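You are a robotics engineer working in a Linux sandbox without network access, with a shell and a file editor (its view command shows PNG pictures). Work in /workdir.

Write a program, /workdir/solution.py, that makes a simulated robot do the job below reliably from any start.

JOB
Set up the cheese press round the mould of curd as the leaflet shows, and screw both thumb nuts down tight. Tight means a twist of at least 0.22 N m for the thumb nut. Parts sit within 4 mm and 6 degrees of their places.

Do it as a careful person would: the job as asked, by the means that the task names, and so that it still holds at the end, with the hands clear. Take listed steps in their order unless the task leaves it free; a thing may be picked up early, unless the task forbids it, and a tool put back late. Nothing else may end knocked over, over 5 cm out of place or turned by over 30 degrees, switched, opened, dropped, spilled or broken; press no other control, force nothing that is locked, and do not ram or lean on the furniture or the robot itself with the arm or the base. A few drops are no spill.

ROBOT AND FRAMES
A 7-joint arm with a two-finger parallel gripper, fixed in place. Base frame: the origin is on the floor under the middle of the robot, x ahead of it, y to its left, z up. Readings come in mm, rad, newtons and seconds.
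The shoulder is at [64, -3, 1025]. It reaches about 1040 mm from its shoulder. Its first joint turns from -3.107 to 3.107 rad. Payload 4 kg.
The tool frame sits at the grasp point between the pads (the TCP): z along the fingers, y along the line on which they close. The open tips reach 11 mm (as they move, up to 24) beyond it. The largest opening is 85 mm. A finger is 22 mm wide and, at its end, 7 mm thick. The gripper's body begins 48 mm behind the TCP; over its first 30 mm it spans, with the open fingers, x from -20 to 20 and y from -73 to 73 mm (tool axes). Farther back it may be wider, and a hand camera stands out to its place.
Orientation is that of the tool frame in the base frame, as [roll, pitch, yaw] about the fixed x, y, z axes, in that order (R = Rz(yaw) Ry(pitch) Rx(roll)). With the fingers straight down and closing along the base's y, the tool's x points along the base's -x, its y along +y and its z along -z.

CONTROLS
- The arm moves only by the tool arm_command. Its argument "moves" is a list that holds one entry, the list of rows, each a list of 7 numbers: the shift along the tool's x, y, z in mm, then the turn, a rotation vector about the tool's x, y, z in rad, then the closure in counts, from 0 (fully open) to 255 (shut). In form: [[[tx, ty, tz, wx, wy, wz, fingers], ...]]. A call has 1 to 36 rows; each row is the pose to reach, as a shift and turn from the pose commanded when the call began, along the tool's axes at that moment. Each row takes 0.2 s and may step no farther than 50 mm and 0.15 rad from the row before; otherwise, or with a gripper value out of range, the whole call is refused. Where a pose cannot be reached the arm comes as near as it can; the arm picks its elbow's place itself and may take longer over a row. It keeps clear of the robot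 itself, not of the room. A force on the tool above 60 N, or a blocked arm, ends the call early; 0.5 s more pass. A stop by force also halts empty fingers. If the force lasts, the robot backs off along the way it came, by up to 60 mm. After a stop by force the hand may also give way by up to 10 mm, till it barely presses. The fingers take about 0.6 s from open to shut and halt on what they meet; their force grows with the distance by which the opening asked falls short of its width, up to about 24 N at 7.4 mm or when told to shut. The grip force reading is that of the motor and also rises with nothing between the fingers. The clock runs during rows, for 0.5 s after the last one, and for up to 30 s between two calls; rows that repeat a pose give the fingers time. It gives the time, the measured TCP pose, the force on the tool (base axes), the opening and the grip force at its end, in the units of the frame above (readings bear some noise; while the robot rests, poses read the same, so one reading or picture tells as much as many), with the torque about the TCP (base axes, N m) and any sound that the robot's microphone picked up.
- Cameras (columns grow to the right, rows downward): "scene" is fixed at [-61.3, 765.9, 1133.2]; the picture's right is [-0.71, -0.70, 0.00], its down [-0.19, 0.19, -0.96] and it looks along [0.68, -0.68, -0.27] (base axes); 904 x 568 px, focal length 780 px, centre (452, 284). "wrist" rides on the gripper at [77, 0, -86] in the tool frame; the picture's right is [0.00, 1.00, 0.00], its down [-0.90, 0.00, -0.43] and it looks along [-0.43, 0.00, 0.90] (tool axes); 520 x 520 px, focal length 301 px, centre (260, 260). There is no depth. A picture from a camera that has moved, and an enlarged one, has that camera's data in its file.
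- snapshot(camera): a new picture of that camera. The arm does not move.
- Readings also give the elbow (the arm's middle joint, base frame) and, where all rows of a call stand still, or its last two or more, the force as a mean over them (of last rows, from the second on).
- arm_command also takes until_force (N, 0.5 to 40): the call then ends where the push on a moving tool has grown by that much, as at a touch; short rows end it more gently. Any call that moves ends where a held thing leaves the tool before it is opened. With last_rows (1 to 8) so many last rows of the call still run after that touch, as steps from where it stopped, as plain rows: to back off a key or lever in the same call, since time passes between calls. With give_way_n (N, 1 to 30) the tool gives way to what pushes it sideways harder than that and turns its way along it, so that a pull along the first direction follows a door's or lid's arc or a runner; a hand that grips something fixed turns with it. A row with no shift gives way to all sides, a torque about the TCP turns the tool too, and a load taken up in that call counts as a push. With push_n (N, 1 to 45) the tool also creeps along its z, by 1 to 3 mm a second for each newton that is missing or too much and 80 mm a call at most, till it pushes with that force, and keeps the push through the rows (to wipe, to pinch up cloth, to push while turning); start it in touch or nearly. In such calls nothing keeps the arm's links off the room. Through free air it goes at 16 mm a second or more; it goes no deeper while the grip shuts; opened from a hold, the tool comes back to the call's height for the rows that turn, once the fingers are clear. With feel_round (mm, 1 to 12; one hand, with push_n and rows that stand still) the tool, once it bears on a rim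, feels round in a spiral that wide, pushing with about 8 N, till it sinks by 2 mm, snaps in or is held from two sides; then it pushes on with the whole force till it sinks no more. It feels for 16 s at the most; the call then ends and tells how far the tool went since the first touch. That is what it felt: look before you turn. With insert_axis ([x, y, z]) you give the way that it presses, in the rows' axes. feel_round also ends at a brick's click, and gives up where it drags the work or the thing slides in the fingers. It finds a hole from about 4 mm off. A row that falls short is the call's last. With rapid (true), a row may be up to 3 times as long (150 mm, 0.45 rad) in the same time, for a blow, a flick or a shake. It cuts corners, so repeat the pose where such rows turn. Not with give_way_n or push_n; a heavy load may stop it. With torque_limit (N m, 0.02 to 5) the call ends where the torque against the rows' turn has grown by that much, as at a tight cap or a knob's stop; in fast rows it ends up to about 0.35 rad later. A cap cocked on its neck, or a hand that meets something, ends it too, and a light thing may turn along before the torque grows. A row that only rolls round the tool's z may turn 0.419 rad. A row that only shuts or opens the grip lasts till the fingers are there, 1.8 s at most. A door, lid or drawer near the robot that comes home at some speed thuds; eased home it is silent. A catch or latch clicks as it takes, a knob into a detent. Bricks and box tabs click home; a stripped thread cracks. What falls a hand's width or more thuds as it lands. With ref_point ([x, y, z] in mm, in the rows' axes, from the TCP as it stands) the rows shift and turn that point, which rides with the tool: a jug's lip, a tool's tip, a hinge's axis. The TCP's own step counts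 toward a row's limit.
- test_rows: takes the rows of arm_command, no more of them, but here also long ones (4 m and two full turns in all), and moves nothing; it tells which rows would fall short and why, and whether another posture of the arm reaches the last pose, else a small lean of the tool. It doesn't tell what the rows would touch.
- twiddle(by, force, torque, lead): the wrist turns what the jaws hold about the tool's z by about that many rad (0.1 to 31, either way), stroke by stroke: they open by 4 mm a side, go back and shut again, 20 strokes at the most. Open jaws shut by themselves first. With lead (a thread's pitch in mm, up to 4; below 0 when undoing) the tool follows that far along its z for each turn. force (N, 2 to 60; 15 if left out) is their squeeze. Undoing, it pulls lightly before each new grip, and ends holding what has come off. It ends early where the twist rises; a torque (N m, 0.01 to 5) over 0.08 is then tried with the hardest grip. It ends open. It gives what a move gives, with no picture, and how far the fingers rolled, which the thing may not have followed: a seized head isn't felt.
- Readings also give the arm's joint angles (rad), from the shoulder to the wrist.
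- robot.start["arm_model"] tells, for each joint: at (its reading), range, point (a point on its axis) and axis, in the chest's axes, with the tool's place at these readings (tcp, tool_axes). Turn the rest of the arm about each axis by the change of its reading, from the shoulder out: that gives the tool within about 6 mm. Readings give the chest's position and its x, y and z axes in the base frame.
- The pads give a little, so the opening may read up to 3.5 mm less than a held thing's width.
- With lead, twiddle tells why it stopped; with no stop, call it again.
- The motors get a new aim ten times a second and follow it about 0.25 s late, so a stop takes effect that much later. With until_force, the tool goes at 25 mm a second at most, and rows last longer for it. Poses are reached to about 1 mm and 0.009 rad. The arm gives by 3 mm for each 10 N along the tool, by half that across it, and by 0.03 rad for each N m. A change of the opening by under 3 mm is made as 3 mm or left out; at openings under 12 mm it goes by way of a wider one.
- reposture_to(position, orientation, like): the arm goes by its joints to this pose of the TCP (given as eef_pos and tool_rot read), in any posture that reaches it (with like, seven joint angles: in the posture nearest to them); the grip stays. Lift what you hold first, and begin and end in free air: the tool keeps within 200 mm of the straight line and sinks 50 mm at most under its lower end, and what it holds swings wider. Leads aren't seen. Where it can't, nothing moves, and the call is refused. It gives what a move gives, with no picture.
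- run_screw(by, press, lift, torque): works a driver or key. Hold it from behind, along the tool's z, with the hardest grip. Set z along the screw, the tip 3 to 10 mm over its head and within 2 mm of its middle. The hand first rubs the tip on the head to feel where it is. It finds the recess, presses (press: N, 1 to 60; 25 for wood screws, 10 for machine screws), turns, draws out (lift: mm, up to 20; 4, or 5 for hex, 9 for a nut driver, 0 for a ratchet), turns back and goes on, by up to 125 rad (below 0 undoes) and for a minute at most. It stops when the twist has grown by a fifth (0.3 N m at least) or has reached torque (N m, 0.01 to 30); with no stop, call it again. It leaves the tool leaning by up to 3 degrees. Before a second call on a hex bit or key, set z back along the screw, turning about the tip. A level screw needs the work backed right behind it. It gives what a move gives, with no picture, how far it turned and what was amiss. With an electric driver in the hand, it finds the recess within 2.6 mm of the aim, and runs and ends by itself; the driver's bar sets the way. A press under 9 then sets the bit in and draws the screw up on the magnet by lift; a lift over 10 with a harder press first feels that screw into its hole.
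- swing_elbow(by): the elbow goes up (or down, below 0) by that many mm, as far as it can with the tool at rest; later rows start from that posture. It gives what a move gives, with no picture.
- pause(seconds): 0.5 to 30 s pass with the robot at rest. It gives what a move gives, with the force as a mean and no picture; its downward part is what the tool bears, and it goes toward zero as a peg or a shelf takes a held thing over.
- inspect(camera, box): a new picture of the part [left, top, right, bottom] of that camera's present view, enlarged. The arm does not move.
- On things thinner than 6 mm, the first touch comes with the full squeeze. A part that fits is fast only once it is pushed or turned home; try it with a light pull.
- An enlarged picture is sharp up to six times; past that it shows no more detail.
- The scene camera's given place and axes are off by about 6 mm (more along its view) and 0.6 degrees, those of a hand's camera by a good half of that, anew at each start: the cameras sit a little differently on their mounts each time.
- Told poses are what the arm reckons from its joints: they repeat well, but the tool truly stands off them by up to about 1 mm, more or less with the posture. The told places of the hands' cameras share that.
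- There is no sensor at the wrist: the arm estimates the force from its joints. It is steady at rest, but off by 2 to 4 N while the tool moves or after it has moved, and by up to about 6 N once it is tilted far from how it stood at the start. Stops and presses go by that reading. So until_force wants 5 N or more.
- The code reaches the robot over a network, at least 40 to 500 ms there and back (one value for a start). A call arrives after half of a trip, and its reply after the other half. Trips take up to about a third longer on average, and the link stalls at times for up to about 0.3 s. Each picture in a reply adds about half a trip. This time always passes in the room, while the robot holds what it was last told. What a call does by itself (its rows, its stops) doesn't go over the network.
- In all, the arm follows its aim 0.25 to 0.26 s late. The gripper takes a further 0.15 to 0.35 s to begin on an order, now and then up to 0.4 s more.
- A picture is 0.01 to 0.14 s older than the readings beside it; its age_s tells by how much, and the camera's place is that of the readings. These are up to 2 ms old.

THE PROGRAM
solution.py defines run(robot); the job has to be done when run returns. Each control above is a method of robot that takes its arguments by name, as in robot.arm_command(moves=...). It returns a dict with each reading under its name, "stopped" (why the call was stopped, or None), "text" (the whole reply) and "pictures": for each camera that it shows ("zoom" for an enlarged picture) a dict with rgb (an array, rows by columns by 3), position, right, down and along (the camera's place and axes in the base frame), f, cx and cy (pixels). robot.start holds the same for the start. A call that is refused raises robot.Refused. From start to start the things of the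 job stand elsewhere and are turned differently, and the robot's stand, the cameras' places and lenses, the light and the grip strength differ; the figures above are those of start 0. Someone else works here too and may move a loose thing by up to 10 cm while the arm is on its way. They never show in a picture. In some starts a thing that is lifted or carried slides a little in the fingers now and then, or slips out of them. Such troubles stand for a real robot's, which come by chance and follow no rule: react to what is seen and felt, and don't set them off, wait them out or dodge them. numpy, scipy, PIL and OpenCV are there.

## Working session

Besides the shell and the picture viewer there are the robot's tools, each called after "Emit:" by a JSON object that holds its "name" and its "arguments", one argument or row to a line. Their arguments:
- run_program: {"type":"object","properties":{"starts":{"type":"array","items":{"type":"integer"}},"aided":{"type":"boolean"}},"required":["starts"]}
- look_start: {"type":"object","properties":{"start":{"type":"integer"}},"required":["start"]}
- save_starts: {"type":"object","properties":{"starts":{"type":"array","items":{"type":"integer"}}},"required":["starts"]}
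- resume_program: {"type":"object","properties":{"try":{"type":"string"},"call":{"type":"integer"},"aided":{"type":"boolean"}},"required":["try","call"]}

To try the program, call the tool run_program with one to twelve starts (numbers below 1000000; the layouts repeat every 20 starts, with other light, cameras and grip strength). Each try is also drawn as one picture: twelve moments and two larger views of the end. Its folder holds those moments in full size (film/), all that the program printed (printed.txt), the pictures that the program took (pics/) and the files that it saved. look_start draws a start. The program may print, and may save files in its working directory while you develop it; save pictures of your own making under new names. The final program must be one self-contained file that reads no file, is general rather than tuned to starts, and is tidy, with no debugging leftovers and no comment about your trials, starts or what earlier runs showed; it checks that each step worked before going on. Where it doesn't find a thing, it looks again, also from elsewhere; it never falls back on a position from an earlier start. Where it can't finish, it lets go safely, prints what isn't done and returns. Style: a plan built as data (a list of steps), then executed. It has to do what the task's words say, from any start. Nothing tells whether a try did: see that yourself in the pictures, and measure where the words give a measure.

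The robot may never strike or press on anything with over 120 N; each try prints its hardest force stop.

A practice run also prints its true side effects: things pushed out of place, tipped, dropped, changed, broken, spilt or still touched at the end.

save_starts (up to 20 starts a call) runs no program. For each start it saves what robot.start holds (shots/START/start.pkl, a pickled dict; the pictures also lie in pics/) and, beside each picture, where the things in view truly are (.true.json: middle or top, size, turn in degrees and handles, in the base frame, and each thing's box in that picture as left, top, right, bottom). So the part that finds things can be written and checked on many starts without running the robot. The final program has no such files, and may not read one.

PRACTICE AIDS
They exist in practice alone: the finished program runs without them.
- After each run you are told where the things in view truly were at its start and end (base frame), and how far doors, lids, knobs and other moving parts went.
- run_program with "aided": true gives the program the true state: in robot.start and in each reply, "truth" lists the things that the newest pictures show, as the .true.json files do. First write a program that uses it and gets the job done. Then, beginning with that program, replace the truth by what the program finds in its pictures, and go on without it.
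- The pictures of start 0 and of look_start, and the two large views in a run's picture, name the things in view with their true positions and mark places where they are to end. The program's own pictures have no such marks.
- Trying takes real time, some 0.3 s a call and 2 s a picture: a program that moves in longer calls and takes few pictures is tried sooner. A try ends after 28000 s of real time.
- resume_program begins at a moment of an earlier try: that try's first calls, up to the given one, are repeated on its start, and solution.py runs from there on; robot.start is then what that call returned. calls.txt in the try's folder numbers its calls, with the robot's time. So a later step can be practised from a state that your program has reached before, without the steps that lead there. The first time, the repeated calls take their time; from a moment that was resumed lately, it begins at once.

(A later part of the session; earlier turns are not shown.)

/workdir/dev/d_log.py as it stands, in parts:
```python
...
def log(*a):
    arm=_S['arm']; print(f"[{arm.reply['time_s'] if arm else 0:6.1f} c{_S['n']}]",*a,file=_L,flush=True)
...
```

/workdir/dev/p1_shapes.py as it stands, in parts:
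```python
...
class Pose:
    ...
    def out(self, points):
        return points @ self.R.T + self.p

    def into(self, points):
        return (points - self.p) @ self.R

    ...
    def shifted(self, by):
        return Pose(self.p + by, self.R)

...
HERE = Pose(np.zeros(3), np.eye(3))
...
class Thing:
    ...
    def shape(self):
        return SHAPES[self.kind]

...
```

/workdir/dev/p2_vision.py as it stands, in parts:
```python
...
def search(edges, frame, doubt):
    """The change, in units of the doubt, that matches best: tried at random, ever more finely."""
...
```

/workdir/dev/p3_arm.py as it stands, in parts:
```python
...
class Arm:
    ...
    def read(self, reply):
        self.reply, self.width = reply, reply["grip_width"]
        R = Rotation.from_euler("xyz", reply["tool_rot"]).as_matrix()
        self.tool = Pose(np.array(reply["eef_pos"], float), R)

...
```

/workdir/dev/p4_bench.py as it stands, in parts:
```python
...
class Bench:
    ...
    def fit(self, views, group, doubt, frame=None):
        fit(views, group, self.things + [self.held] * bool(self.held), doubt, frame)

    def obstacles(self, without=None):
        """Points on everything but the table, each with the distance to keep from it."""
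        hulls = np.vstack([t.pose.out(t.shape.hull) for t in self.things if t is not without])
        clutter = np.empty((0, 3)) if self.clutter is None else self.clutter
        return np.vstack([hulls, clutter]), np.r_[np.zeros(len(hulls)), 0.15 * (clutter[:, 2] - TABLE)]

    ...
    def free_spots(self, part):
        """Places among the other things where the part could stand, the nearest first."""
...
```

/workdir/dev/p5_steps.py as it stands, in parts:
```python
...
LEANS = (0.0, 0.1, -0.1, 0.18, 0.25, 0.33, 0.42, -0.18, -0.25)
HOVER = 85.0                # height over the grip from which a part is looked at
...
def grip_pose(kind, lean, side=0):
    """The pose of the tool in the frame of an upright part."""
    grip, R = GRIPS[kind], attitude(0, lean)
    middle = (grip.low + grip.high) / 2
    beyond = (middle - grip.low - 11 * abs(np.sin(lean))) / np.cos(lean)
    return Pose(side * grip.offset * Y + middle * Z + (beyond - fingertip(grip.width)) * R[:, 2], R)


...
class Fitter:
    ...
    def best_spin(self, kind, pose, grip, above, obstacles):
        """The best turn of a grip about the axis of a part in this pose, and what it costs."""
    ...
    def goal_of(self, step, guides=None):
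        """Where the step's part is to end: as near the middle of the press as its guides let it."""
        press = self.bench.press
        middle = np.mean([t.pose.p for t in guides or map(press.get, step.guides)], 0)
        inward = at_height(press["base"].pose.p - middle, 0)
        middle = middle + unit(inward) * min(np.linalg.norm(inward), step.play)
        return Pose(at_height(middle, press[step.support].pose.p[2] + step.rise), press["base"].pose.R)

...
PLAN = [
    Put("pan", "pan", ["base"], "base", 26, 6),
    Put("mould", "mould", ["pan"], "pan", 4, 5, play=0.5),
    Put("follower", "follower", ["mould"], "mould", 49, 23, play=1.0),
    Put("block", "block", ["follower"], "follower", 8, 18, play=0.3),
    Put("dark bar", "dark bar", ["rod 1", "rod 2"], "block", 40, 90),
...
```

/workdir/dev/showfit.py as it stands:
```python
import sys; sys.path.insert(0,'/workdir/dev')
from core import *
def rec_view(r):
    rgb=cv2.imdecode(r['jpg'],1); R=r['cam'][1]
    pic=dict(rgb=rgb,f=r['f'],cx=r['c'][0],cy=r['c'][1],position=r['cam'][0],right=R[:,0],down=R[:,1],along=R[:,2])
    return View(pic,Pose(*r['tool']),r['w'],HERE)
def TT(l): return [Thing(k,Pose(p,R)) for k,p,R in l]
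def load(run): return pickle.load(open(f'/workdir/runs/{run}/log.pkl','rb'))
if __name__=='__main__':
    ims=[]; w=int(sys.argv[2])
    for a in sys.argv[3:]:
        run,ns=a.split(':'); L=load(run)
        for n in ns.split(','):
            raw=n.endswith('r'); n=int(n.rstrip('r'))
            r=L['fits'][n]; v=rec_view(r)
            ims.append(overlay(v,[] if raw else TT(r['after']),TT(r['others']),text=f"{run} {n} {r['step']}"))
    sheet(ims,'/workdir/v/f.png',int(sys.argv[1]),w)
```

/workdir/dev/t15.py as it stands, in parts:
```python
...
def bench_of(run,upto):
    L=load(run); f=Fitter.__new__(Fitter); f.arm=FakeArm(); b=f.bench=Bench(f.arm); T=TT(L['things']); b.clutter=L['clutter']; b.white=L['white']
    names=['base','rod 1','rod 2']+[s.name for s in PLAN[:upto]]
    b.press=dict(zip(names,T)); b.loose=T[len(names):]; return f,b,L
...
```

View /workdir/v/f.png

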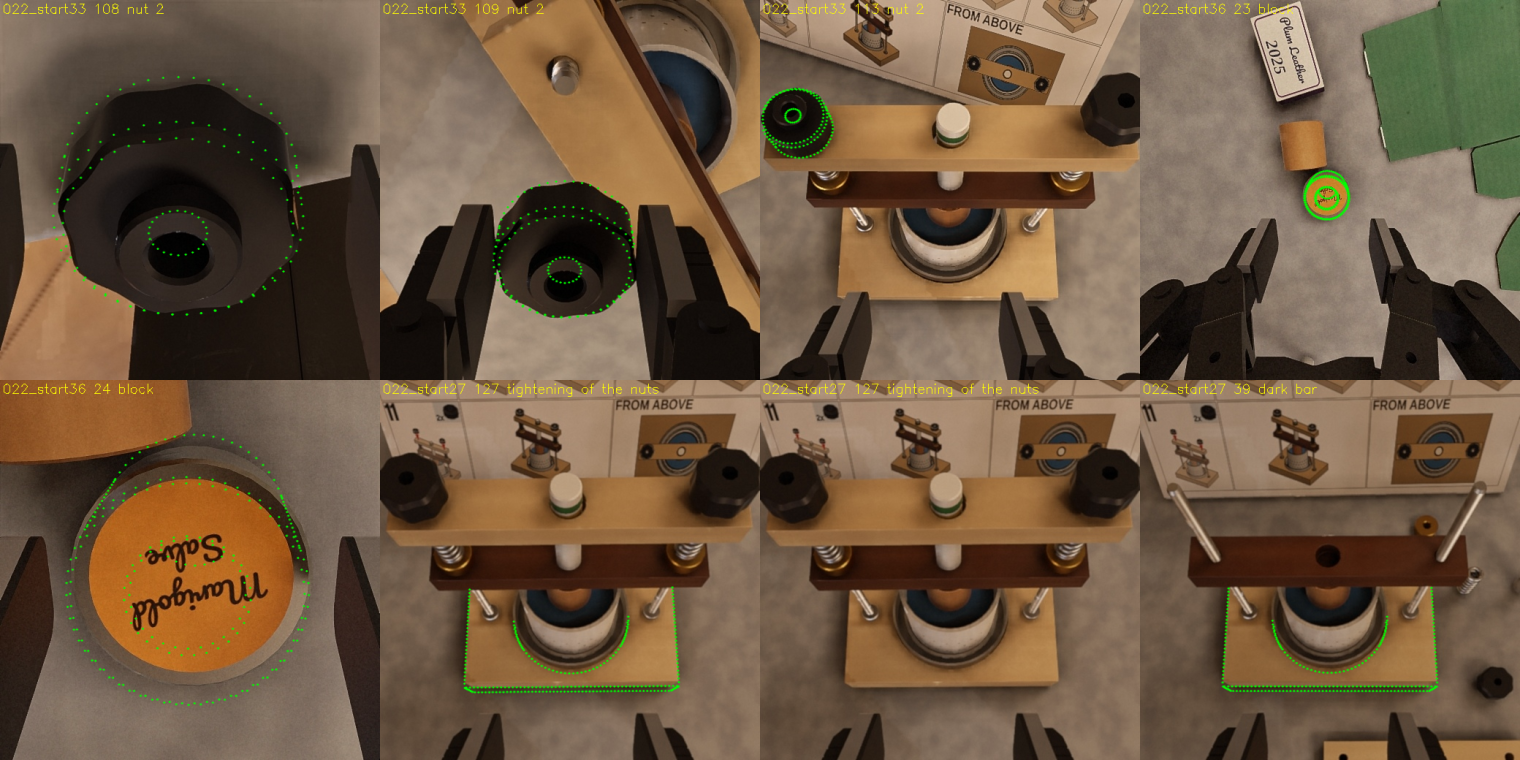

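```bash
cd /workdir/runs; python3 - <<'E'
import glob,re,numpy as np,collections
S=collections.defaultdict(list)
for d in glob.glob('015_*')+glob.glob('022_*'):
    n=0
    for l in open(d+'/log.txt'):
        if 'grip lean' in l: n=0
        x=re.search(r'fit#\d+ (\w+) (.*) moved \[(.*?)\] deg \[(.*?)\] ([\d.]+)/([\d.]+)',l)
        if x and x[1] in('confirm','put','measure_hold'):
            w=x[1]
            if w=='confirm': n+=1; w+=str(n)
            if float(x[5])>.1: S[x[2],w].append((float(x[5]),float(x[6])))
for k in dict.fromkeys(k for k,_ in S):
    print(f'{k:9}',*[f"{w[:8]} e{np.sort(np.array(S[k,w])[:,0])[:2]}{np.median(np.array(S[k,w])[:,0]):.2f} c{np.sort(np.array(S[k,w])[:,1])[:2]}" for w in('confirm1','confirm2','put')])
E
for s in 24 25 27 32 33 36; do grep -B4 "left the tool;" 022_start$s/log.txt | grep "grip lean" | cut -c1-80; done; grep -E "pale bar|BLOCKED|stop " 022_start29/log.txt | sed -n '/== pale/,/put pale/p' | cut -c1-130 | awk 'NR<34'
```

```text
pan       confirm1 e[0.77 0.77]0.81 c[0.58 0.65] confirm2 e[0.67 0.72]0.75 c[0.58 0.59] put e[0.83 0.84]0.85 c[0.68 0.68]
mould     confirm1 e[0.81 0.81]0.83 c[0.43 0.44] confirm2 e[0.74 0.75]0.82 c[0.25 0.25] put e[0.75 0.77]0.78 c[0.48 0.5 ]
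follower  confirm1 e[0.75 0.76]0.77 c[0.67 0.68] confirm2 e[0.74 0.75]0.78 c[0.57 0.59] put e[0.78 0.78]0.80 c[0.58 0.62]
block     confirm1 e[0.5  0.78]0.80 c[0.17 0.26] confirm2 e[0.39 0.82]0.86 c[0.09 0.29] put e[0.86 0.87]0.88 c[0.27 0.27]
dark bar  confirm1 e[0.86 0.87]0.88 c[0.52 0.53] confirm2 e[0.79 0.79]0.80 c[0.46 0.47] put e[0.7  0.75]0.80 c[0.64 0.66]
post      confirm1 e[0.69 0.69]0.72 c[0.54 0.57] confirm2 e[0.67 0.72]0.76 c[0.48 0.5 ] put e[0.63 0.64]0.70 c[0.36 0.38]
seat      confirm1 e[0.8  0.81]0.86 c[0.48 0.48] confirm2 e[0.81 0.82]0.85 c[0.24 0.31] put e[0.58 0.67]0.71 c[0.42 0.45]
spring    confirm1 e[0.47 0.52]0.59 c[0.73 0.75] confirm2 e[0.56 0.63]0.69 c[0.7 0.7] put e[0.54 0.56]0.63 c[0.62 0.63]
pale bar  confirm1 e[0.9  0.91]0.92 c[0.6 0.6] confirm2 e[0.86 0.87]0.88 c[0.23 0.28] put e[0.69 0.71]0.73 c[0.41 0.42]
nut       confirm1 e[0.63 0.75]0.81 c[0.36 0.39] confirm2 e[0.5  0.65]0.71 c[0.41 0.43] put e[0.57 0.58]0.72 c[0.66 0.68]
[ 424.6 c210]   grip lean 0.42 roll 1.1 at [607.3   7.1]
[ 584.3 c288]   grip lean 0.1 roll 0.5 at [518.3 112.9]
[ 294.9 c165]   grip lean 0.0 roll -0.2 at [ 539.1 -162.4]
[ 523.6 c295]   grip lean 0.1 roll 1.1 at [508.1 188.1]
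[ 355.5 c210]   grip lean 0.42 roll 0.9 at [ 658.1 -227.2]
[  74.4 c52]   grip lean 0.0 roll 1.3 at [599.3 536.3]
[ 794.4 c417]   grip lean 0.0 roll 0.1 at [491.6 -43.0]
[ 210.0 c118]   grip lean 0.1 roll -0.1 at [ 765.3 -119.6]
[ 535.7 c284] == pale bar
[ 544.1 c288]   fit#77 confirm pale bar moved [ 0.0 -0.6  0.0] deg [ 0.0  0.0 -0.1] 0.92/0.60/0.32 
[ 549.5 c291]   fit#78 confirm pale bar moved [-0.2  0.5  0.0] deg [0.0 0.0 0.1] 0.89/0.45/0.23 
[ 558.3 c297]   fit#79 measure_hold pale bar moved [-0.4  0.1  0.3] deg [ 0.0 -0.1 -0.2] 0.78/0.30/0.23 
[ 561.0 c300]   fit#82 measure_hold pale bar moved [ 0.1  0.3 -0.5] deg [-0.0 -1.4 -0.1] 0.76/0.31/0.24 
[ 563.0 c303]   stop stopped in row 10: the force on the tool changed by as much as was ask [644.6, 115.9, 986.3] F [0.9, 0.4, 0.9
[ 565.7 c303]   BLOCKED
[ 569.1 c307]   fit#85 measure_hold pale bar moved [ 0.1 -0.3  0.5] deg [ 0.0  1.1 -0.0] 0.80/0.31/0.23 
[ 571.8 c310]   fit#88 measure_hold pale bar moved [0.4 0.3 0.2] deg [-0.0 -1.0 -0.1] 0.77/0.32/0.24 
[ 577.2 c314]   fit#91 measure_hold pale bar moved [-0.3 -0.5 -0.2] deg [0.0 1.1 0.0] 0.81/0.31/0.23 
[ 577.2 c314]   BLOCKED
[ 580.5 c317]   fit#92 measure_hold pale bar moved [-0.2 -0.0 -0.5] deg [ 0.1 -1.2  0.1] 0.76/0.29/0.24 
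[ 586.0 c321]   fit#95 measure_hold pale bar moved [0.1 0.2 0.6] deg [-0.0  1.5 -0.0] 0.79/0.32/0.22 
[ 586.0 c321]   BLOCKED
[ 589.2 c324]   fit#96 measure_hold pale bar moved [-0.7 -0.4  0.3] deg [-0.0 -0.7  0.0] 0.76/0.30/0.24 
[ 591.1 c327]   stop stopped in row 11: the force on the tool changed by as much as was ask [644.5, 116.7, 986.1] F [0.9, 0.6, 0.9
[ 594.0 c327]   BLOCKED
[ 596.4 c330]   fit#99 measure_hold pale bar moved [ 0.4  0.0 -0.6] deg [ 0.0  0.8 -0.0] 0.78/0.30/0.23 
[ 598.4 c333]   stop stopped in row 12: the force on the tool changed by as much as was ask [646.2, 117.7, 985.9] F [1.8, -0.3, -0
[ 601.5 c333]   BLOCKED
[ 603.9 c336]   fit#102 measure_hold pale bar moved [ 0.3  0.2 -0.2] deg [ 0.0 -0.2  0.1] 0.77/0.31/0.23 
[ 605.9 c339]   stop stopped in row 11: the force on the tool changed by as much as was ask [645.3, 117.2, 986.2] F [-0.1, -0.5, 0
[ 608.9 c339]   BLOCKED
[ 611.1 c342]   fit#105 measure_hold pale bar moved [-1.3 -0.0  0.5] deg [ 0.1 -0.9 -0.0] 0.77/0.31/0.24 
[ 613.0 c345]   stop stopped in row 12: the force on the tool changed by as much as was ask [645.2, 118.3, 986.4] F [0.4, -0.8, 1.
[ 616.1 c345]   BLOCKED
[ 618.3 c348]   fit#108 measure_hold pale bar moved [ 1.2 -0.3 -0.5] deg [ 0.0  0.9 -0.0] 0.76/0.32/0.23 
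[ 620.1 c351]   stop stopped in row 11: the force on the tool changed by as much as was ask [644.8, 117.7, 986.0] F [1.1, 0.4, 0.7
[ 623.1 c351]   BLOCKED
[ 625.3 c354]   fit#111 measure_hold pale bar moved [-0.0  0.2  0.2] deg [0.0 0.1 0.0] 0.79/0.30/0.23 
[ 630.6 c358]   fit#114 measure_hold pale bar moved [0.2 0.1 0.4] deg [-0.0 -0.7  0.0] 0.79/0.31/0.24 
[ 644.6 c365]   fit#116 put pale bar moved [ 1.2  0.0 -0.9] deg [ 0.1 -0.2 -0.0] 0.69/0.74/0.44 
```

```bash
cd /workdir; cat > dev/t25.py <<'E'
from showfit import *
import glob,re
for d in sorted(glob.glob('/workdir/runs/015_*')+glob.glob('/workdir/runs/022_*')):
    run=d.split('/')[-1]; L=load(run); out=[]
    txt=open(d+'/log.txt').read(); m=re.findall(r'== pale bar(.*?)== nut',txt,re.S)
    if not m: continue
    for st in ('post','seat 2','spring 2'):
        r=[x for x in L['fits'] if x['step']==st and x['who']=='put'][-1]; v=rec_view(r); T=TT(r['others'])+TT(r['group'])
        base=[t for t in T if t.kind=='base'][0]; T=[t for t in T if t.pose.p[2]>745 or t is base]
        fit([v],T,[],[5,5,0,0,0,.01]); post=[t for t in T if t.kind=='post'][0]
        fit([v],[post],T,[1,1,0,.08,.08,0],HERE.shifted(post.pose.p)); top=base.pose.into(post.pose.out(85*Z))[:2]
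        tr=[(x['tilt']) for x in (r['truth'] or []) if 'post' in x['name'] or 'dark' in x['name']]
        out.append(f'{st} {top} {tr}')
    print(run,m[0].count('BLOCKED'),*out,sep=' | ')
E
python3 dev/t25.py; python3 dev/showfit.py 4 380 022_start29:76r,79r,82r,116r
```

```text
015_start0 | 2 | post [-0.34 -0.16] [0, 0] | seat 2 [-0.22 -0.23] [0, 0] | spring 2 [-0.11  0.03] [0, 0]
015_start1 | 0 | post [-1.03  0.03] [0, 0] | seat 2 [-0.02 -0.55] [0, 0] | spring 2 [ 0.09 -0.7 ] [0, 0]
015_start14 | 0 | post [-0.73  0.21] [0, 0] | seat 2 [-0.51  0.59] [0, 0] | spring 2 [-0.22  0.35] [0, 0]
015_start3 | 0 | post [-1.1   0.34] [0, 0] | seat 2 [ 0.48 -0.33] [0, 0] | spring 2 [ 0.51 -0.59] [0, 0]
015_start6 | 1 | post [-0.24 -0.49] [0, 0] | seat 2 [-0.18 -0.46] [0, 0] | spring 2 [-0.12 -0.4 ] [0, 0]
022_start22 | 1 | post [-1.04  0.02] [] | seat 2 [-1.02 -0.02] [] | spring 2 [-1.23  0.23] []
022_start24 | 0 | post [-1.31 -0.58] [] | seat 2 [-1.24 -0.48] [] | spring 2 [-1.27 -0.42] []
022_start27 | 0 | post [-0.28  0.1 ] [] | seat 2 [ 0.12 -0.64] [] | spring 2 [ 0.03 -0.49] []
022_start29 | 8 | post [-0.61 -0.12] [] | seat 2 [-0.54 -0.26] [] | spring 2 [-0.58  0.02] []
022_start30 | 1 | post [-0.31  0.18] [] | seat 2 [-0.02  0.25] [] | spring 2 [-0.18  0.29] []
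022_start31 | 4 | post [-0.92 -0.84] [] | seat 2 [-0.33 -0.86] [] | spring 2 [-0.35 -0.84] []
022_start32 | 0 | post [ 0.05 -0.23] [] | seat 2 [-0.25 -0.23] [] | spring 2 [ 0.14 -0.01] []
022_start33 | 2 | post [-0.72  0.69] [] | seat 2 [-0.79  0.82] [] | spring 2 [-0.89  0.71] []
022_start35 | 0 | post [-0.46 -0.44] [] | seat 2 [-0.34 -0.66] [] | spring 2 [-0.41 -0.61] []
```

View /workdir/v/f.png

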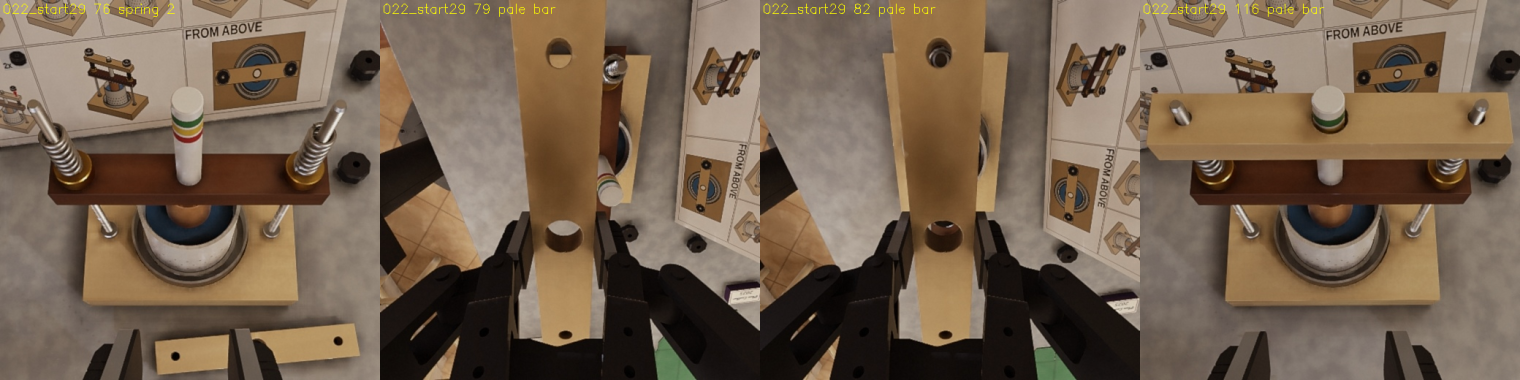

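```bash
cd /workdir; cat > dev/t26.py <<'E'
from t15 import *
f,b,L=bench_of('022_start28',0); b.ground=np.vstack([t.pose.out(t.shape.hull)[:,:2] for t in b.things])
step=PLAN[0]; goal=f.goal_of(step); part=[t for t in b.loose if t.kind=='pan'][0]; ob=b.obstacles(without=part)
for lean in LEANS:
  print(lean,[(round(float(f.best_spin('pan',part.pose,grip_pose('pan',lean,s),HOVER,ob)[0]),1),round(float(f.best_spin('pan',goal,grip_pose('pan',lean,s),13,ob)[0]),1)) for s in(1,-1)])
S=list(b.free_spots(part)); print(len(S),[tuple(np.int32(s.p[:2]).tolist()) for s in S[:40]])
im=np.full((1100,800,3),255,np.uint8)
for p in b.clutter: cv2.circle(im,(int(p[0])-200,int(680-p[1])),2,(0,0,int(min(255,p[2]-740))),-1)
for t in b.things:
  for p in t.pose.out(t.shape.hull): cv2.circle(im,(int(p[0])-200,int(680-p[1])),1,(0,150,0),-1)
for s in S: cv2.circle(im,(int(s.p[0])-200,int(680-s.p[1])),3,(255,0,0),-1)
sc=cv2.imread('/workdir/runs/022_start28/pics/000_scene.png'); sc=cv2.resize(sc,None,fx=1.1*700/568/1.1,fy=700/568)
cv2.imwrite('/workdir/v/f.png',np.hstack([cv2.resize(im,(509,700)),sc[:700,:900]]))
E
python3 dev/t26.py
```

```text
0.0 [(inf, 1.1), (inf, 1.1)]
0.1 [(inf, 1.7), (inf, 1.7)]
-0.1 [(inf, 0.9), (inf, 0.9)]
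0.18 [(inf, 1.7), (inf, 1.7)]
0.25 [(0.4, 1.5), (0.4, 1.6)]
0.33 [(0.4, 1.2), (0.3, 1.3)]
0.42 [(0.4, 0.9), (0.3, 1.0)]
-0.18 [(inf, 0.8), (inf, 0.8)]
-0.25 [(1.2, 0.8), (3.5, 1.0)]
2 [(695, 485), (675, 485)]
```

View /workdir/v/f.png

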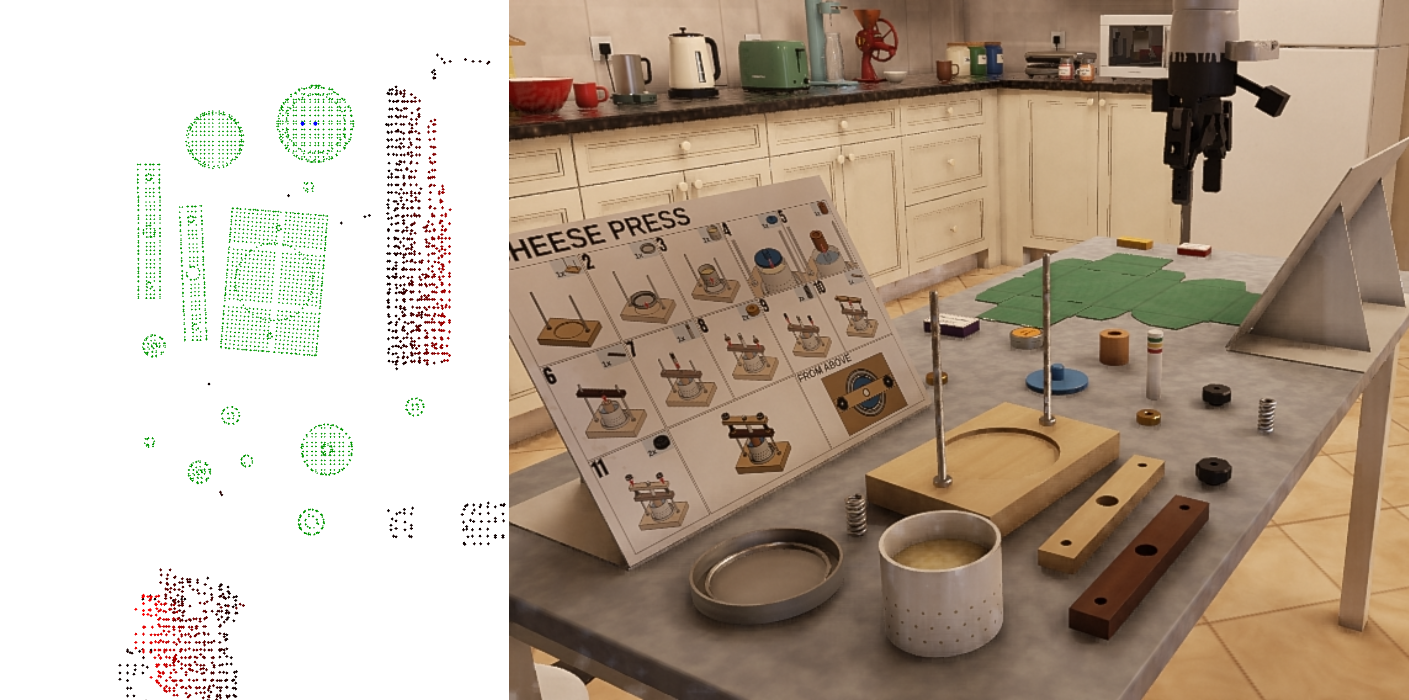

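```bash
cd /workdir/dev && wc -l p*.py d_log.py && cat build.sh && cat p1_shapes.py
```

```text
  235 p1_shapes.py
  260 p2_vision.py
  173 p3_arm.py
  187 p4_bench.py
  351 p5_steps.py
   68 d_log.py
 1274 total
#!/bin/bash
# usage: build.sh [extra dev modules...]
cd /workdir/dev; cat p[0-9]_*.py "$@" > ../solution.py; python3 -m py_compile ../solution.py && wc -l ../solution.py
"""Sets up the cheese press round the mould of curd and tightens both thumb nuts.

Lengths are in mm, angles in rad, places in the robot's base frame. Parts are found by
fitting models of their shapes to pictures from the wrist camera.
"""
import itertools
import re
from collections import namedtuple
from contextlib import suppress
from dataclasses import dataclass

import cv2
import numpy as np
from scipy import ndimage, sparse
from scipy.spatial import Delaunay, cKDTree
from scipy.spatial.transform import Rotation

X, Y, Z = np.eye(3)
TABLE = 740.0                               # height of the table top
WORK_AREA = (290, 930, -420, 660)           # x and y limits of the search for parts
RODS = (-85.0, 85.0)                        # the rods' places along the base and the bars


class Trouble(Exception):
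    """Something did not go as planned."""


# ---------------------------------------------------------------- geometry

def unit(v):
    return v / np.maximum(np.linalg.norm(v, axis=-1, keepdims=True), 1e-9)


def turn(vector):
    return Rotation.from_rotvec(vector).as_matrix()


def turn_vector(R):
    return Rotation.from_matrix(R).as_rotvec()


def wrap(angle, period=2 * np.pi):
    return (angle + period / 2) % period - period / 2


def bearing(v):
    return float(np.arctan2(v[1], v[0]))


def direction(angle):
    return np.array([np.cos(angle), np.sin(angle), 0.0])


def at_height(point, z):
    return np.array([point[0], point[1], z], float)


@dataclass
class Pose:
    p: np.ndarray
    R: np.ndarray

    def __matmul__(self, other):
        return Pose(self.p + self.R @ other.p, self.R @ other.R)

    def inverse(self):
        return Pose(-self.R.T @ self.p, self.R.T)

    def out(self, points):
        return points @ self.R.T + self.p

    def into(self, points):
        return (points - self.p) @ self.R

    def turned(self, R, about):
        return Pose(about + R @ (self.p - about), R @ self.R)

    def shifted(self, by):
        return Pose(self.p + by, self.R)

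    @property
    def tilt(self):
        return float(np.arccos(np.clip(self.R[2, 2], -1, 1)))


HERE = Pose(np.zeros(3), np.eye(3))


class Round(namedtuple("Round", "r low high bevel bore x", defaults=(0.0, 0.0, 0.0))):
    """An upright cylinder or tube with bevelled ends."""

    def distance(self, P):
        out = np.hypot(P[..., 0] - self.x, P[..., 1])
        side = np.maximum(out - self.r, self.bore - out) if self.bore else out - self.r
        end = np.maximum(self.low - P[..., 2], P[..., 2] - self.high)
        inside = np.maximum(np.maximum(side, end), (side + end + self.bevel) * 0.707)
        return np.where((side > 0) & (end > 0), np.maximum(inside, np.hypot(side, end)), inside)

    def edges(self, eye=None):
        """Points and tangents of the rims, and of the outline as seen from `eye`."""
        b, rims = self.bevel, set()
        for r, top in [(self.r, self.r - b)] + [(self.bore, self.bore + b)] * bool(self.bore):
            rims |= {(top, self.high), (r, self.high - b), (r, self.low + b)}
        for r, z in sorted(rims):
            a = np.linspace(0, 2 * np.pi, int(np.clip(r * 3, 24, 90)), endpoint=False)
            radial = np.c_[np.cos(a), np.sin(a), 0 * a]
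            yield r * radial + [self.x, 0, z], np.cross(Z, radial)
        if eye is not None and np.hypot(*eye[:2]) > 1.1 * self.r:
            z = np.arange(self.low + b + 1, self.high - b, 2.5)[:, None]
            for side in (-1, 1):
                a = bearing(eye) + side * np.arccos(self.r / np.hypot(*eye[:2]))
                yield self.r * direction(a) + z * Z, np.tile(Z, (len(z), 1))


class Box(namedtuple("Box", "low high")):
    """A box between two corners."""

    def distance(self, P):
        d = np.maximum(self.low - P, P - self.high)
        return np.linalg.norm(np.maximum(d, 0), axis=-1) + np.minimum(d.max(-1), 0)

    def edges(self, eye):
        for axis, corner in itertools.product(range(3), self.corners):
            if corner[axis] == self.low[axis]:
                along = np.eye(3)[axis]
                s = np.arange(2, self.high[axis] - self.low[axis] - 1, 4.0)[:, None]
                yield corner + s * along, np.tile(along, (len(s), 1))

    @property
    def corners(self):
        return np.array(list(itertools.product(*zip(self.low, self.high))), float)


class Shape:
    """Solids less holes, and the colours of their skin. The origin is the middle of the foot."""

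    def __init__(self, solids, holes, *colours):
        self.solids, self.holes, self.colours = solids, holes, colours
        self.round = isinstance(solids[0], Round)
        self.half = np.max([(s.r, s.r) if self.round else s.high[:2] for s in solids], 0)
        self.height = max(s.high if self.round else s.high[2] for s in solids)
        self.radius = np.linalg.norm([*self.half[self.round:], self.height / 2])
        self.skin = self.surface()
        points = np.vstack([self.edges(1e4 * Z)[0], self.skin])
        self.hull = points[np.unique(np.round(points / 7), axis=0, return_index=True)[1]]

    def distance(self, P):
        d = np.min([s.distance(P) for s in self.solids], 0)
        return np.max([d] + [-h.distance(P) for h in self.holes], 0)

    def surface(self):
        step = max(1.5, np.sqrt(self.half.prod()) / 14)
        axes = [np.arange(-h - step, h + 2 * step, step) for h in self.half]
        P = np.stack(np.meshgrid(*axes, np.arange(-step, self.height + 2 * step, step)), -1).reshape(-1, 3)
        P = P[abs(self.distance(P)) < step / 2 + 0.01]
        for _ in range(3):
            slope = np.stack([self.distance(P + e) - self.distance(P - e) for e in np.eye(3) * 0.05], -1)
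            P = P - unit(slope) * self.distance(P)[:, None]
        return P[abs(self.distance(P)) < 0.1]

    def edges(self, eye):
        edges = itertools.chain(*(s.edges(eye) for s in self.solids), *(h.edges() for h in self.holes))
        P, T = map(np.vstack, zip(*edges))
        real = abs(self.distance(P)) < 0.3
        return P[real], T[real]


@dataclass(eq=False)
class Thing:
    kind: str
    pose: Pose

    @property
    def shape(self):
        return SHAPES[self.kind]

    def distance(self, P):
        return self.shape.distance(self.pose.into(P))

    @property
    def middle(self):
        return self.pose.out(Z * self.shape.height / 2)


# ---------------------------------------------------------------- the parts and the hand

# Colours as (red - green, green - blue, brightness) on a log scale, relative to the table
# top: first the mean, then the tolerance.
COLOURS = {
    "curd": ((0.08, 0.45, -0.1), (0.1, 0.2, 0.5)),
    "pine": ((0.09, 0.19, 0.1), (0.07, 0.11, 0.5)),
    "walnut": ((0.48, 0.32, -0.95), (0.17, 0.2, 0.6)),
    "beech": ((0.30, 0.48, -0.15), (0.13, 0.22, 0.5)),
    "brass": ((0.37, 0.85, -0.55), (0.2, 0.4, 0.7)),
    "blue": ((-0.46, -0.38, -0.35), (0.25, 0.25, 0.6)),
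    "black": ((0.08, 0.0, -1.6), (0.2, 0.25, 0.55)),
    "white": ((-0.04, -0.05, 0.35), (0.1, 0.15, 0.35)),
    "steel": ((0.08, 0.07, -0.4), (0.1, 0.15, 0.6)),
    "coil": ((0.02, -0.02, -0.25), (0.15, 0.2, 1.2)),
}
ROD_HOLES = [Round(4.8, -0.25, 18.25, x=x) for x in RODS]
SHAPES = {
    "base": Shape([Box((-110, -75, 0), (110, 75, 32))], [Round(61, 26, 32.25)], "pine"),
    "rod": Shape([Round(4, 0, 179, 0.8)], [], "steel"),
    "pan": Shape([Round(60, 0, 18, 0, 58), Round(50, 3, 9, 1, 46), Round(58.5, 0, 4)], [], "steel"),
    "mould": Shape([Round(45, 0, 72, 0, 42), Round(42.5, 0, 49)], [], "white", "curd"),
    "follower": Shape([Round(40, 0, 8, 0.8), Round(9, 6, 26, 2)], [], "blue"),
    "block": Shape([Round(20, 0, 40, 0.8, 9.6)], [], "beech"),
    "dark bar": Shape([Box((-105, -17, 0), (105, 17, 18))], ROD_HOLES + [Round(9.5, 8, 18.25)], "walnut"),
    "post": Shape([Round(9, 0, 85, 0.8)], [], "white"),
    "seat": Shape([Round(14, 0, 10, 0.8, 4.8)], [], "brass"),
    "spring": Shape([Round(9.2, 0, 36, 1.2, 6)], [], "coil"),
    "pale bar": Shape([Box((-105, -17, 0), (105, 17, 16))],
                      [hole._replace(high=16.25) for hole in ROD_HOLES] + [Round(10.5, -0.25, 16.25)], "pine"),
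    "nut": Shape([Round(17.3, 6, 20, 1.5), Round(9, 0, 7)], [Round(4, -0.25, 20.25)], "black"),
}


def fingertip(opening):
    """How far the fingertips reach beyond the TCP."""
    return float(np.sqrt(57.5 ** 2 - (opening / 2 - 5.5) ** 2) - 33)


def finger_boxes(opening):
    """The fingers and their links, in the tool frame."""
    y, z = opening / 2, fingertip(opening)
    finger = [((-11, y, z - 38), (11, y + 7, z)), ((-9, y + 7, z - 40), (9, y + 14, z - 5)),
              ((-18, y + 1, z - 57), (18, y + 31, z - 38)), ((-20, 9, -90), (20, max(y + 31, 62), z - 55))]
    mirrored = [((a[0], -b[1], a[2]), (b[0], -a[1], b[2])) for a, b in finger]
    return [Box(*b) for b in finger + mirrored] + [Box((-20, -38, -80), (20, 38, -48))]


# The gripper's body, the wrist, its fitting and the camera, in the tool frame.
WRIST_BOXES = [Box((-55, -42, -130), (42, 42, -80)), Box((-46, -46, -340), (46, 46, -130)),
               Box((40, -46, -175), (85, 46, -140)), Box((42, -20, -125), (108, 20, -76))]
```

```bash
cd /workdir/dev && cat p2_vision.py
```

```text
# ---------------------------------------------------------------- seeing

def smooth(image, sigma):
    return cv2.GaussianBlur(image, (0, 0), sigma)


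def edge_field(image, sigma):
    """Edges as vectors at twice their angle, of length near 1 where the edge is clear."""
    image = smooth(image, sigma)
    gx, gy = (cv2.Sobel(image, cv2.CV_32F, *d, scale=sigma / 8) for d in ((1, 0), (0, 1)))
    xx, yy, xy = (np.einsum("ijk,ijk->ij", a, b) for a, b in ((gx, gx), (gy, gy), (gx, gy)))
    return np.dstack([xx - yy, 2 * xy]) / (xx + yy + 0.03 ** 2)[..., None]


def edge_pattern(tangents):
    """What `edge_field` holds at edges that run this way."""
    twice = 2 * np.arctan2(tangents[:, 1], tangents[:, 0])
    return -np.c_[np.cos(twice), np.sin(twice)]


class View:
    """A picture from the wrist camera. `seat` corrects the told place of the camera."""

    def __init__(self, picture, tool, opening, seat):
        self.rgb, self.f = picture["rgb"], picture["f"]
        self.centre = np.array([picture["cx"], picture["cy"]])
        axes = np.array([picture[k] for k in ("right", "down", "along")], float).T
        self.told = Pose(np.array(picture["position"], float), Rotation.from_matrix(axes).as_matrix())
        self.tool, self.camera = tool, self.told @ seat
        self.log = smooth(np.log(self.rgb.astype(np.float32) + 6), 0.7)
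        self.free = np.pad(np.ones(np.subtract(self.rgb.shape[:2], 6), np.float32), 3)
        for box in finger_boxes(opening):
            outline = cv2.convexHull(np.int32(self.project(tool.out(box.corners))))
            cv2.fillConvexPoly(self.free, outline, 0)
        self.fields = {}

    def project(self, P):
        local = self.camera.into(P)
        return local[..., :2] / np.maximum(local[..., 2:], 5) * self.f + self.centre

    def sample(self, image, P):
        uv = (self.project(P) - 0.5).astype(np.float32)
        return cv2.remap(image, uv, None, cv2.INTER_LINEAR, borderMode=cv2.BORDER_REPLICATE)

    def pixel(self, point):
        """The size of a pixel at this point."""
        return max(self.camera.into(point)[2], 5) / self.f

    def sees(self, P, things):
        """Which points are in the picture and hidden neither by the hand nor by these things."""
        seen = self.sample(self.free, P[None])[0] > 0.9
        way = unit(self.camera.p - P)
        for thing in things:
            radius = thing.shape.radius
            depth = ((thing.middle - P) * way).sum(1, keepdims=True)
            near = seen & (np.linalg.norm(P + way * np.maximum(depth, 0) - thing.middle, axis=1) < radius)
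            if near.any():
                first = np.maximum(depth[near] - radius, 0.6)
                steps = first + (depth[near] + radius - first) * np.linspace(0, 1, 36) ** 1.7
                rays = P[near, None] + way[near, None] * steps[..., None]
                seen[near] = (thing.distance(rays) > -0.12).all(1)
        return seen

    def edges_of(self, group, others):
        """The visible edge points of a group of things, and their tangents."""
        edges = [(t.pose, *t.shape.edges(t.pose.into(self.camera.p))) for t in group]
        P = np.vstack([pose.out(P) for pose, P, _ in edges])
        T = np.vstack([T @ pose.R.T for pose, _, T in edges])
        seen = self.sees(P, [*group, *(t for t in others if t not in group)])
        return P[seen], T[seen]

    def edge_match(self, P, T, moved, blur):
        """How well the picture's edges run along these, for each set of moved points."""
        sigma = max(1.4 ** round(np.log(blur / self.pixel(P.mean(0))) / np.log(1.4)), 0.8)
        if sigma not in self.fields:
            self.fields[sigma] = edge_field(self.log, sigma)
        pattern = edge_pattern(self.project(P + T) - self.project(P))
        return np.einsum("ijk,jk->i", self.sample(self.fields[sigma], moved), pattern)

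    def edge_offsets(self, P, T, across, reach):
        """How far across each edge the picture's edge lies, and its clearness."""
        pixel = self.pixel(P.mean(0))
        reach = max(reach, 1.6 * pixel)
        s = np.linspace(-1.5 * reach, 1.5 * reach, 49)
        line = P[:, None] + s[:, None] * across[:, None]
        profile = sum(self.sample(self.log, line + k * T[:, None]) for k in (-0.5, 0, 0.5)) / 3
        sigma = max(pixel * 0.7, reach / 10, 0.08) / (s[1] - s[0])
        slope = np.linalg.norm(ndimage.gaussian_filter1d(profile, sigma, axis=1, order=1), axis=-1) * sigma
        peaks = (slope == ndimage.maximum_filter1d(slope, 3, axis=1)) & (abs(s) <= reach)
        merit = peaks * np.sqrt(slope) * np.exp(-(s / reach) ** 2)
        best = merit.argmax(1)
        strength = slope[np.arange(len(P)), best] * (merit.max(1) > 0)
        return s[best], strength ** 2 / (strength ** 2 + 0.02 ** 2)


def likeness(log, colours, white):
    """How like the nearest of some colours these pixels are, from 0 to 1."""
    tones = (log - white) @ np.float32([[1, 0, 0], [-1, 1, 1], [0, -1, 0]])
    offs = [(((tones - mean) / spread) ** 2).sum(-1) for mean, spread in np.float32([COLOURS[c] for c in colours])]
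    return np.exp(-np.min(offs, 0) / 2)


def motions(view, P, frame, doubt):
    """How the points move before the camera as each of the twelve unknowns of a fit changes."""
    parts = []
    for sign, pose in ((1, frame), (-1, view.camera)):
        axes = sign * pose.R.T[:, None]
        parts += [axes + 0 * P, np.cross(axes, P - pose.p)]
    return np.vstack(parts) * doubt[:, None, None]


def search(edges, frame, doubt):
    """The change, in units of the doubt, that matches best: tried at random, ever more finely."""
    skip = sum(len(P) for _, P, _ in edges) // (150 + 25 * len(edges)) + 1
    edges = [(view, P[::skip], T[::skip], motions(view, P[::skip], frame, doubt)) for view, P, T in edges]
    reach = np.mean([np.sqrt((moves ** 2).sum((0, 2)).mean()) for *_, moves in edges])
    unknowns, chance, results = np.count_nonzero(doubt), np.random.default_rng(0), []
    for _ in range(min(unknowns - 1, 5) or 1):
        best = np.zeros((1, 12))
        for size in (0.6, 0.3, 0.15, 0.08, 0.04):
            tries = best[chance.integers(len(best), size=min(30 * unknowns ** 2, 750))]
            tries = np.clip(tries + size * chance.normal(size=tries.shape), -1.2, 1.2) * (doubt > 0)
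            tries, blur = np.vstack([best, tries]), max(reach * size / 14, 0.35)
            match = sum(view.edge_match(P, T, P + np.tensordot(tries, moves, 1), blur) for view, P, T, moves in edges)
            match *= 1 - 0.04 * (tries ** 2).sum(1)
            best = tries[np.argsort(-match)[:10]]
        results.append((match.max(), best[0]))
    return max(results, key=lambda result: result[0])[1]


def refinement(edges, frame, doubt, reach):
    """The change, in units of the doubt, that lays the edges on those seen within reach."""
    rows = []
    for view, P, T in edges:
        across = unit(np.cross(T, P - view.camera.p))
        slopes = (motions(view, P, frame, doubt) * across).sum(2).T
        rows.append(np.column_stack([slopes, *view.edge_offsets(P, T, across, reach)]))
    rows, step = np.vstack(rows), np.zeros(12)
    A, offset, clearness = rows[:, :12], rows[:, 12], rows[:, 13]
    for spread in (1.0, 0.6, 0.4, 0.3):
        weight = clearness / (1 + ((offset - A @ step) / (spread * reach)) ** 2) ** 2
        step = np.linalg.solve(A.T * weight @ A + 4 * np.eye(12), A.T * weight @ offset)
    return step


def fit(views, group, others, doubt, frame=None, camera_doubt=(0,) * 6):
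    """Moves a rigid group of things till its edges lie on those in the pictures.

    `doubt` is how far its place and turn may be off, along and about the axes of `frame`.
    With `camera_doubt` the camera's seat on the hand is fitted too, and the views are set by it.
    """
    doubt = np.r_[doubt, camera_doubt]
    frame = frame or HERE.shifted(np.mean([t.middle for t in group], 0))
    for reaches in ([None], [1.0, 0.8, 0.6, 0.45]):
        edges = [(view, *view.edges_of(group, others)) for view in views]
        edges = [e for e in edges if len(e[1]) > 8]
        for reach in reaches if edges else []:
            step = doubt * (refinement(edges, frame, doubt, reach) if reach else search(edges, frame, doubt))
            change = frame @ Pose(step[:3], turn(step[3:6])) @ frame.inverse()
            edges = [(view, change.out(P), T @ change.R.T) for view, P, T in edges]
            for thing in group:
                thing.pose = change @ thing.pose
            for view in views:
                view.camera = view.camera @ Pose(step[6:9], turn(step[9:]))


Rating = namedtuple("Rating", "edges colour seen")


def rate(views, thing, others, white):
    """How well the thing's edges and colour agree with the pictures, and how much of it shows."""
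    edge, colour, counts = 0.0, 0.0, np.zeros(2)
    skin = thing.pose.out(thing.shape.skin[::len(thing.shape.skin) // 300 + 1])
    for view in views:
        P, T = view.edges_of([thing], others)
        seen = skin[view.sees(skin, [thing, *(t for t in others if t is not thing)])]
        if len(P) and len(seen):
            edge += view.edge_match(P, T, P[None], 0.4)[0]
            colour += likeness(view.sample(view.log, seen[None]), thing.shape.colours, white).sum()
            counts += len(P), len(seen)
    return Rating(max(edge, 0) / (counts[0] + 10), colour / (counts[1] + 5), counts[1] / len(skin))


class Map:
    """Several pictures laid over each other as the table looks from above."""

    STEP = 1.5

    def __init__(self, views, white):
        x0, x1, y0, y1 = WORK_AREA
        x, y = np.meshgrid(np.arange(x0, x1, self.STEP), np.arange(y0, y1, self.STEP))
        self.cells, self.views, self.white = np.dstack([x, y, TABLE + 0 * x]), views, white

    def layers(self, height, colours):
        """Edges and likeness to some colours on a plane at this height over the table."""
        total, count = 0.0, 0.3
        for view in self.views:
            P = self.cells + height * Z
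            log, free = view.sample(view.log, P), view.sample(view.free, P)[..., None]
            total = total + free * np.dstack([edge_field(log, 0.9), likeness(log, colours, self.white)])
            count = count + free
        return total / count

    def response(self, layer, P, values):
        reach = int(np.abs(P[:, :2]).max() / self.STEP) + 2
        kernel = np.zeros((2 * reach + 1,) * 2, np.float32)
        column, row = np.int32(np.round(P[:, :2] / self.STEP)).T + reach
        np.add.at(kernel, (row, column), values / len(P))
        return cv2.filter2D(layer, -1, kernel, borderType=cv2.BORDER_CONSTANT)

    def guesses(self, kind, count):
        """The places where a part of this kind most likely stands."""
        shape = SHAPES[kind]
        P, T = shape.edges(1e4 * Z)
        height = shape.solids[0].high if shape.round else shape.height
        rim = (abs(P[:, 2] - height) < 2.5) & (abs(T[:, 2]) < 0.1)
        skin = shape.skin[shape.distance(shape.skin + Z) > 0.5]
        layers = self.layers(height, shape.colours)
        yaws = [0.0] if shape.round else np.radians(np.arange(0, 180, 3))
        best, best_yaw = np.zeros((2, *self.cells.shape[:2]), np.float32)
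        for yaw in yaws:
            R = turn(yaw * Z)
            pattern = edge_pattern(T[rim] @ R.T)
            edges = sum(self.response(layers[..., k], P[rim] @ R.T, pattern[:, k]) for k in (0, 1))
            score = np.maximum(edges, 0) ** 2 * (self.response(layers[..., 2], skin @ R.T, 1.0) + 0.1)
            best_yaw[score > best], best = yaw, np.maximum(score, best)
        rows, columns = np.nonzero(best == ndimage.maximum_filter(best, 15))
        for k in np.argsort(-best[rows, columns])[:count]:
            cell = rows[k], columns[k]
            yield Thing(kind, Pose(self.cells[cell].copy(), turn(best_yaw[cell] * Z)))


def stereo(a, b, step=2.5):
    """Points on what stands over the table, from two pictures taken side by side."""
    baseline = at_height(b.camera.p - a.camera.p, 0)
    u, v = np.meshgrid(np.arange(-700, 700, step), np.arange(-450, 450, step))
    P = at_height(a.camera.p + baseline / 2, TABLE) + np.dstack([u, v]) @ unit(np.array([baseline, np.cross(Z, baseline)]))
    free = [view.sample(view.free, P) > 0.9 for view in (a, b)]
    matcher = cv2.StereoSGBM_create(-56, 176, 7, 1200, 7000, 1, 31, 12, 200, 2, cv2.STEREO_SGBM_MODE_SGBM_3WAY)
    shifts = matcher.compute(*(view.sample(view.rgb, P) * f[..., None] for view, f in zip((a, b), free))) / 16
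    rows, columns = np.nonzero((shifts > 0) & free[0])
    shift, P = shifts[rows, columns], P[rows, columns]
    P = P + (a.camera.p - P) * (shift / (shift + np.linalg.norm(baseline) / step))[:, None]
    return P[free[1][rows, np.maximum(np.int32(columns - shift), 0)] & (P[:, 2] > TABLE + 12)]


def dense(P):
    """One point for each cell that holds several."""
    _, first, count = np.unique(np.round(P / 12), axis=0, return_index=True, return_counts=True)
    return P[first[count > 3]]


def standing(P):
    """The points without the small patches that float in the air."""
    pairs = cKDTree(P).query_pairs(32, output_type="ndarray")
    links = sparse.coo_matrix((np.ones(len(pairs)), pairs.T), shape=(len(P),) * 2)
    patch = sparse.csgraph.connected_components(links, directed=False)[1]
    return P[np.isin(patch, patch[P[:, 2] < TABLE + 35]) | (np.bincount(patch)[patch] > 60)]
```

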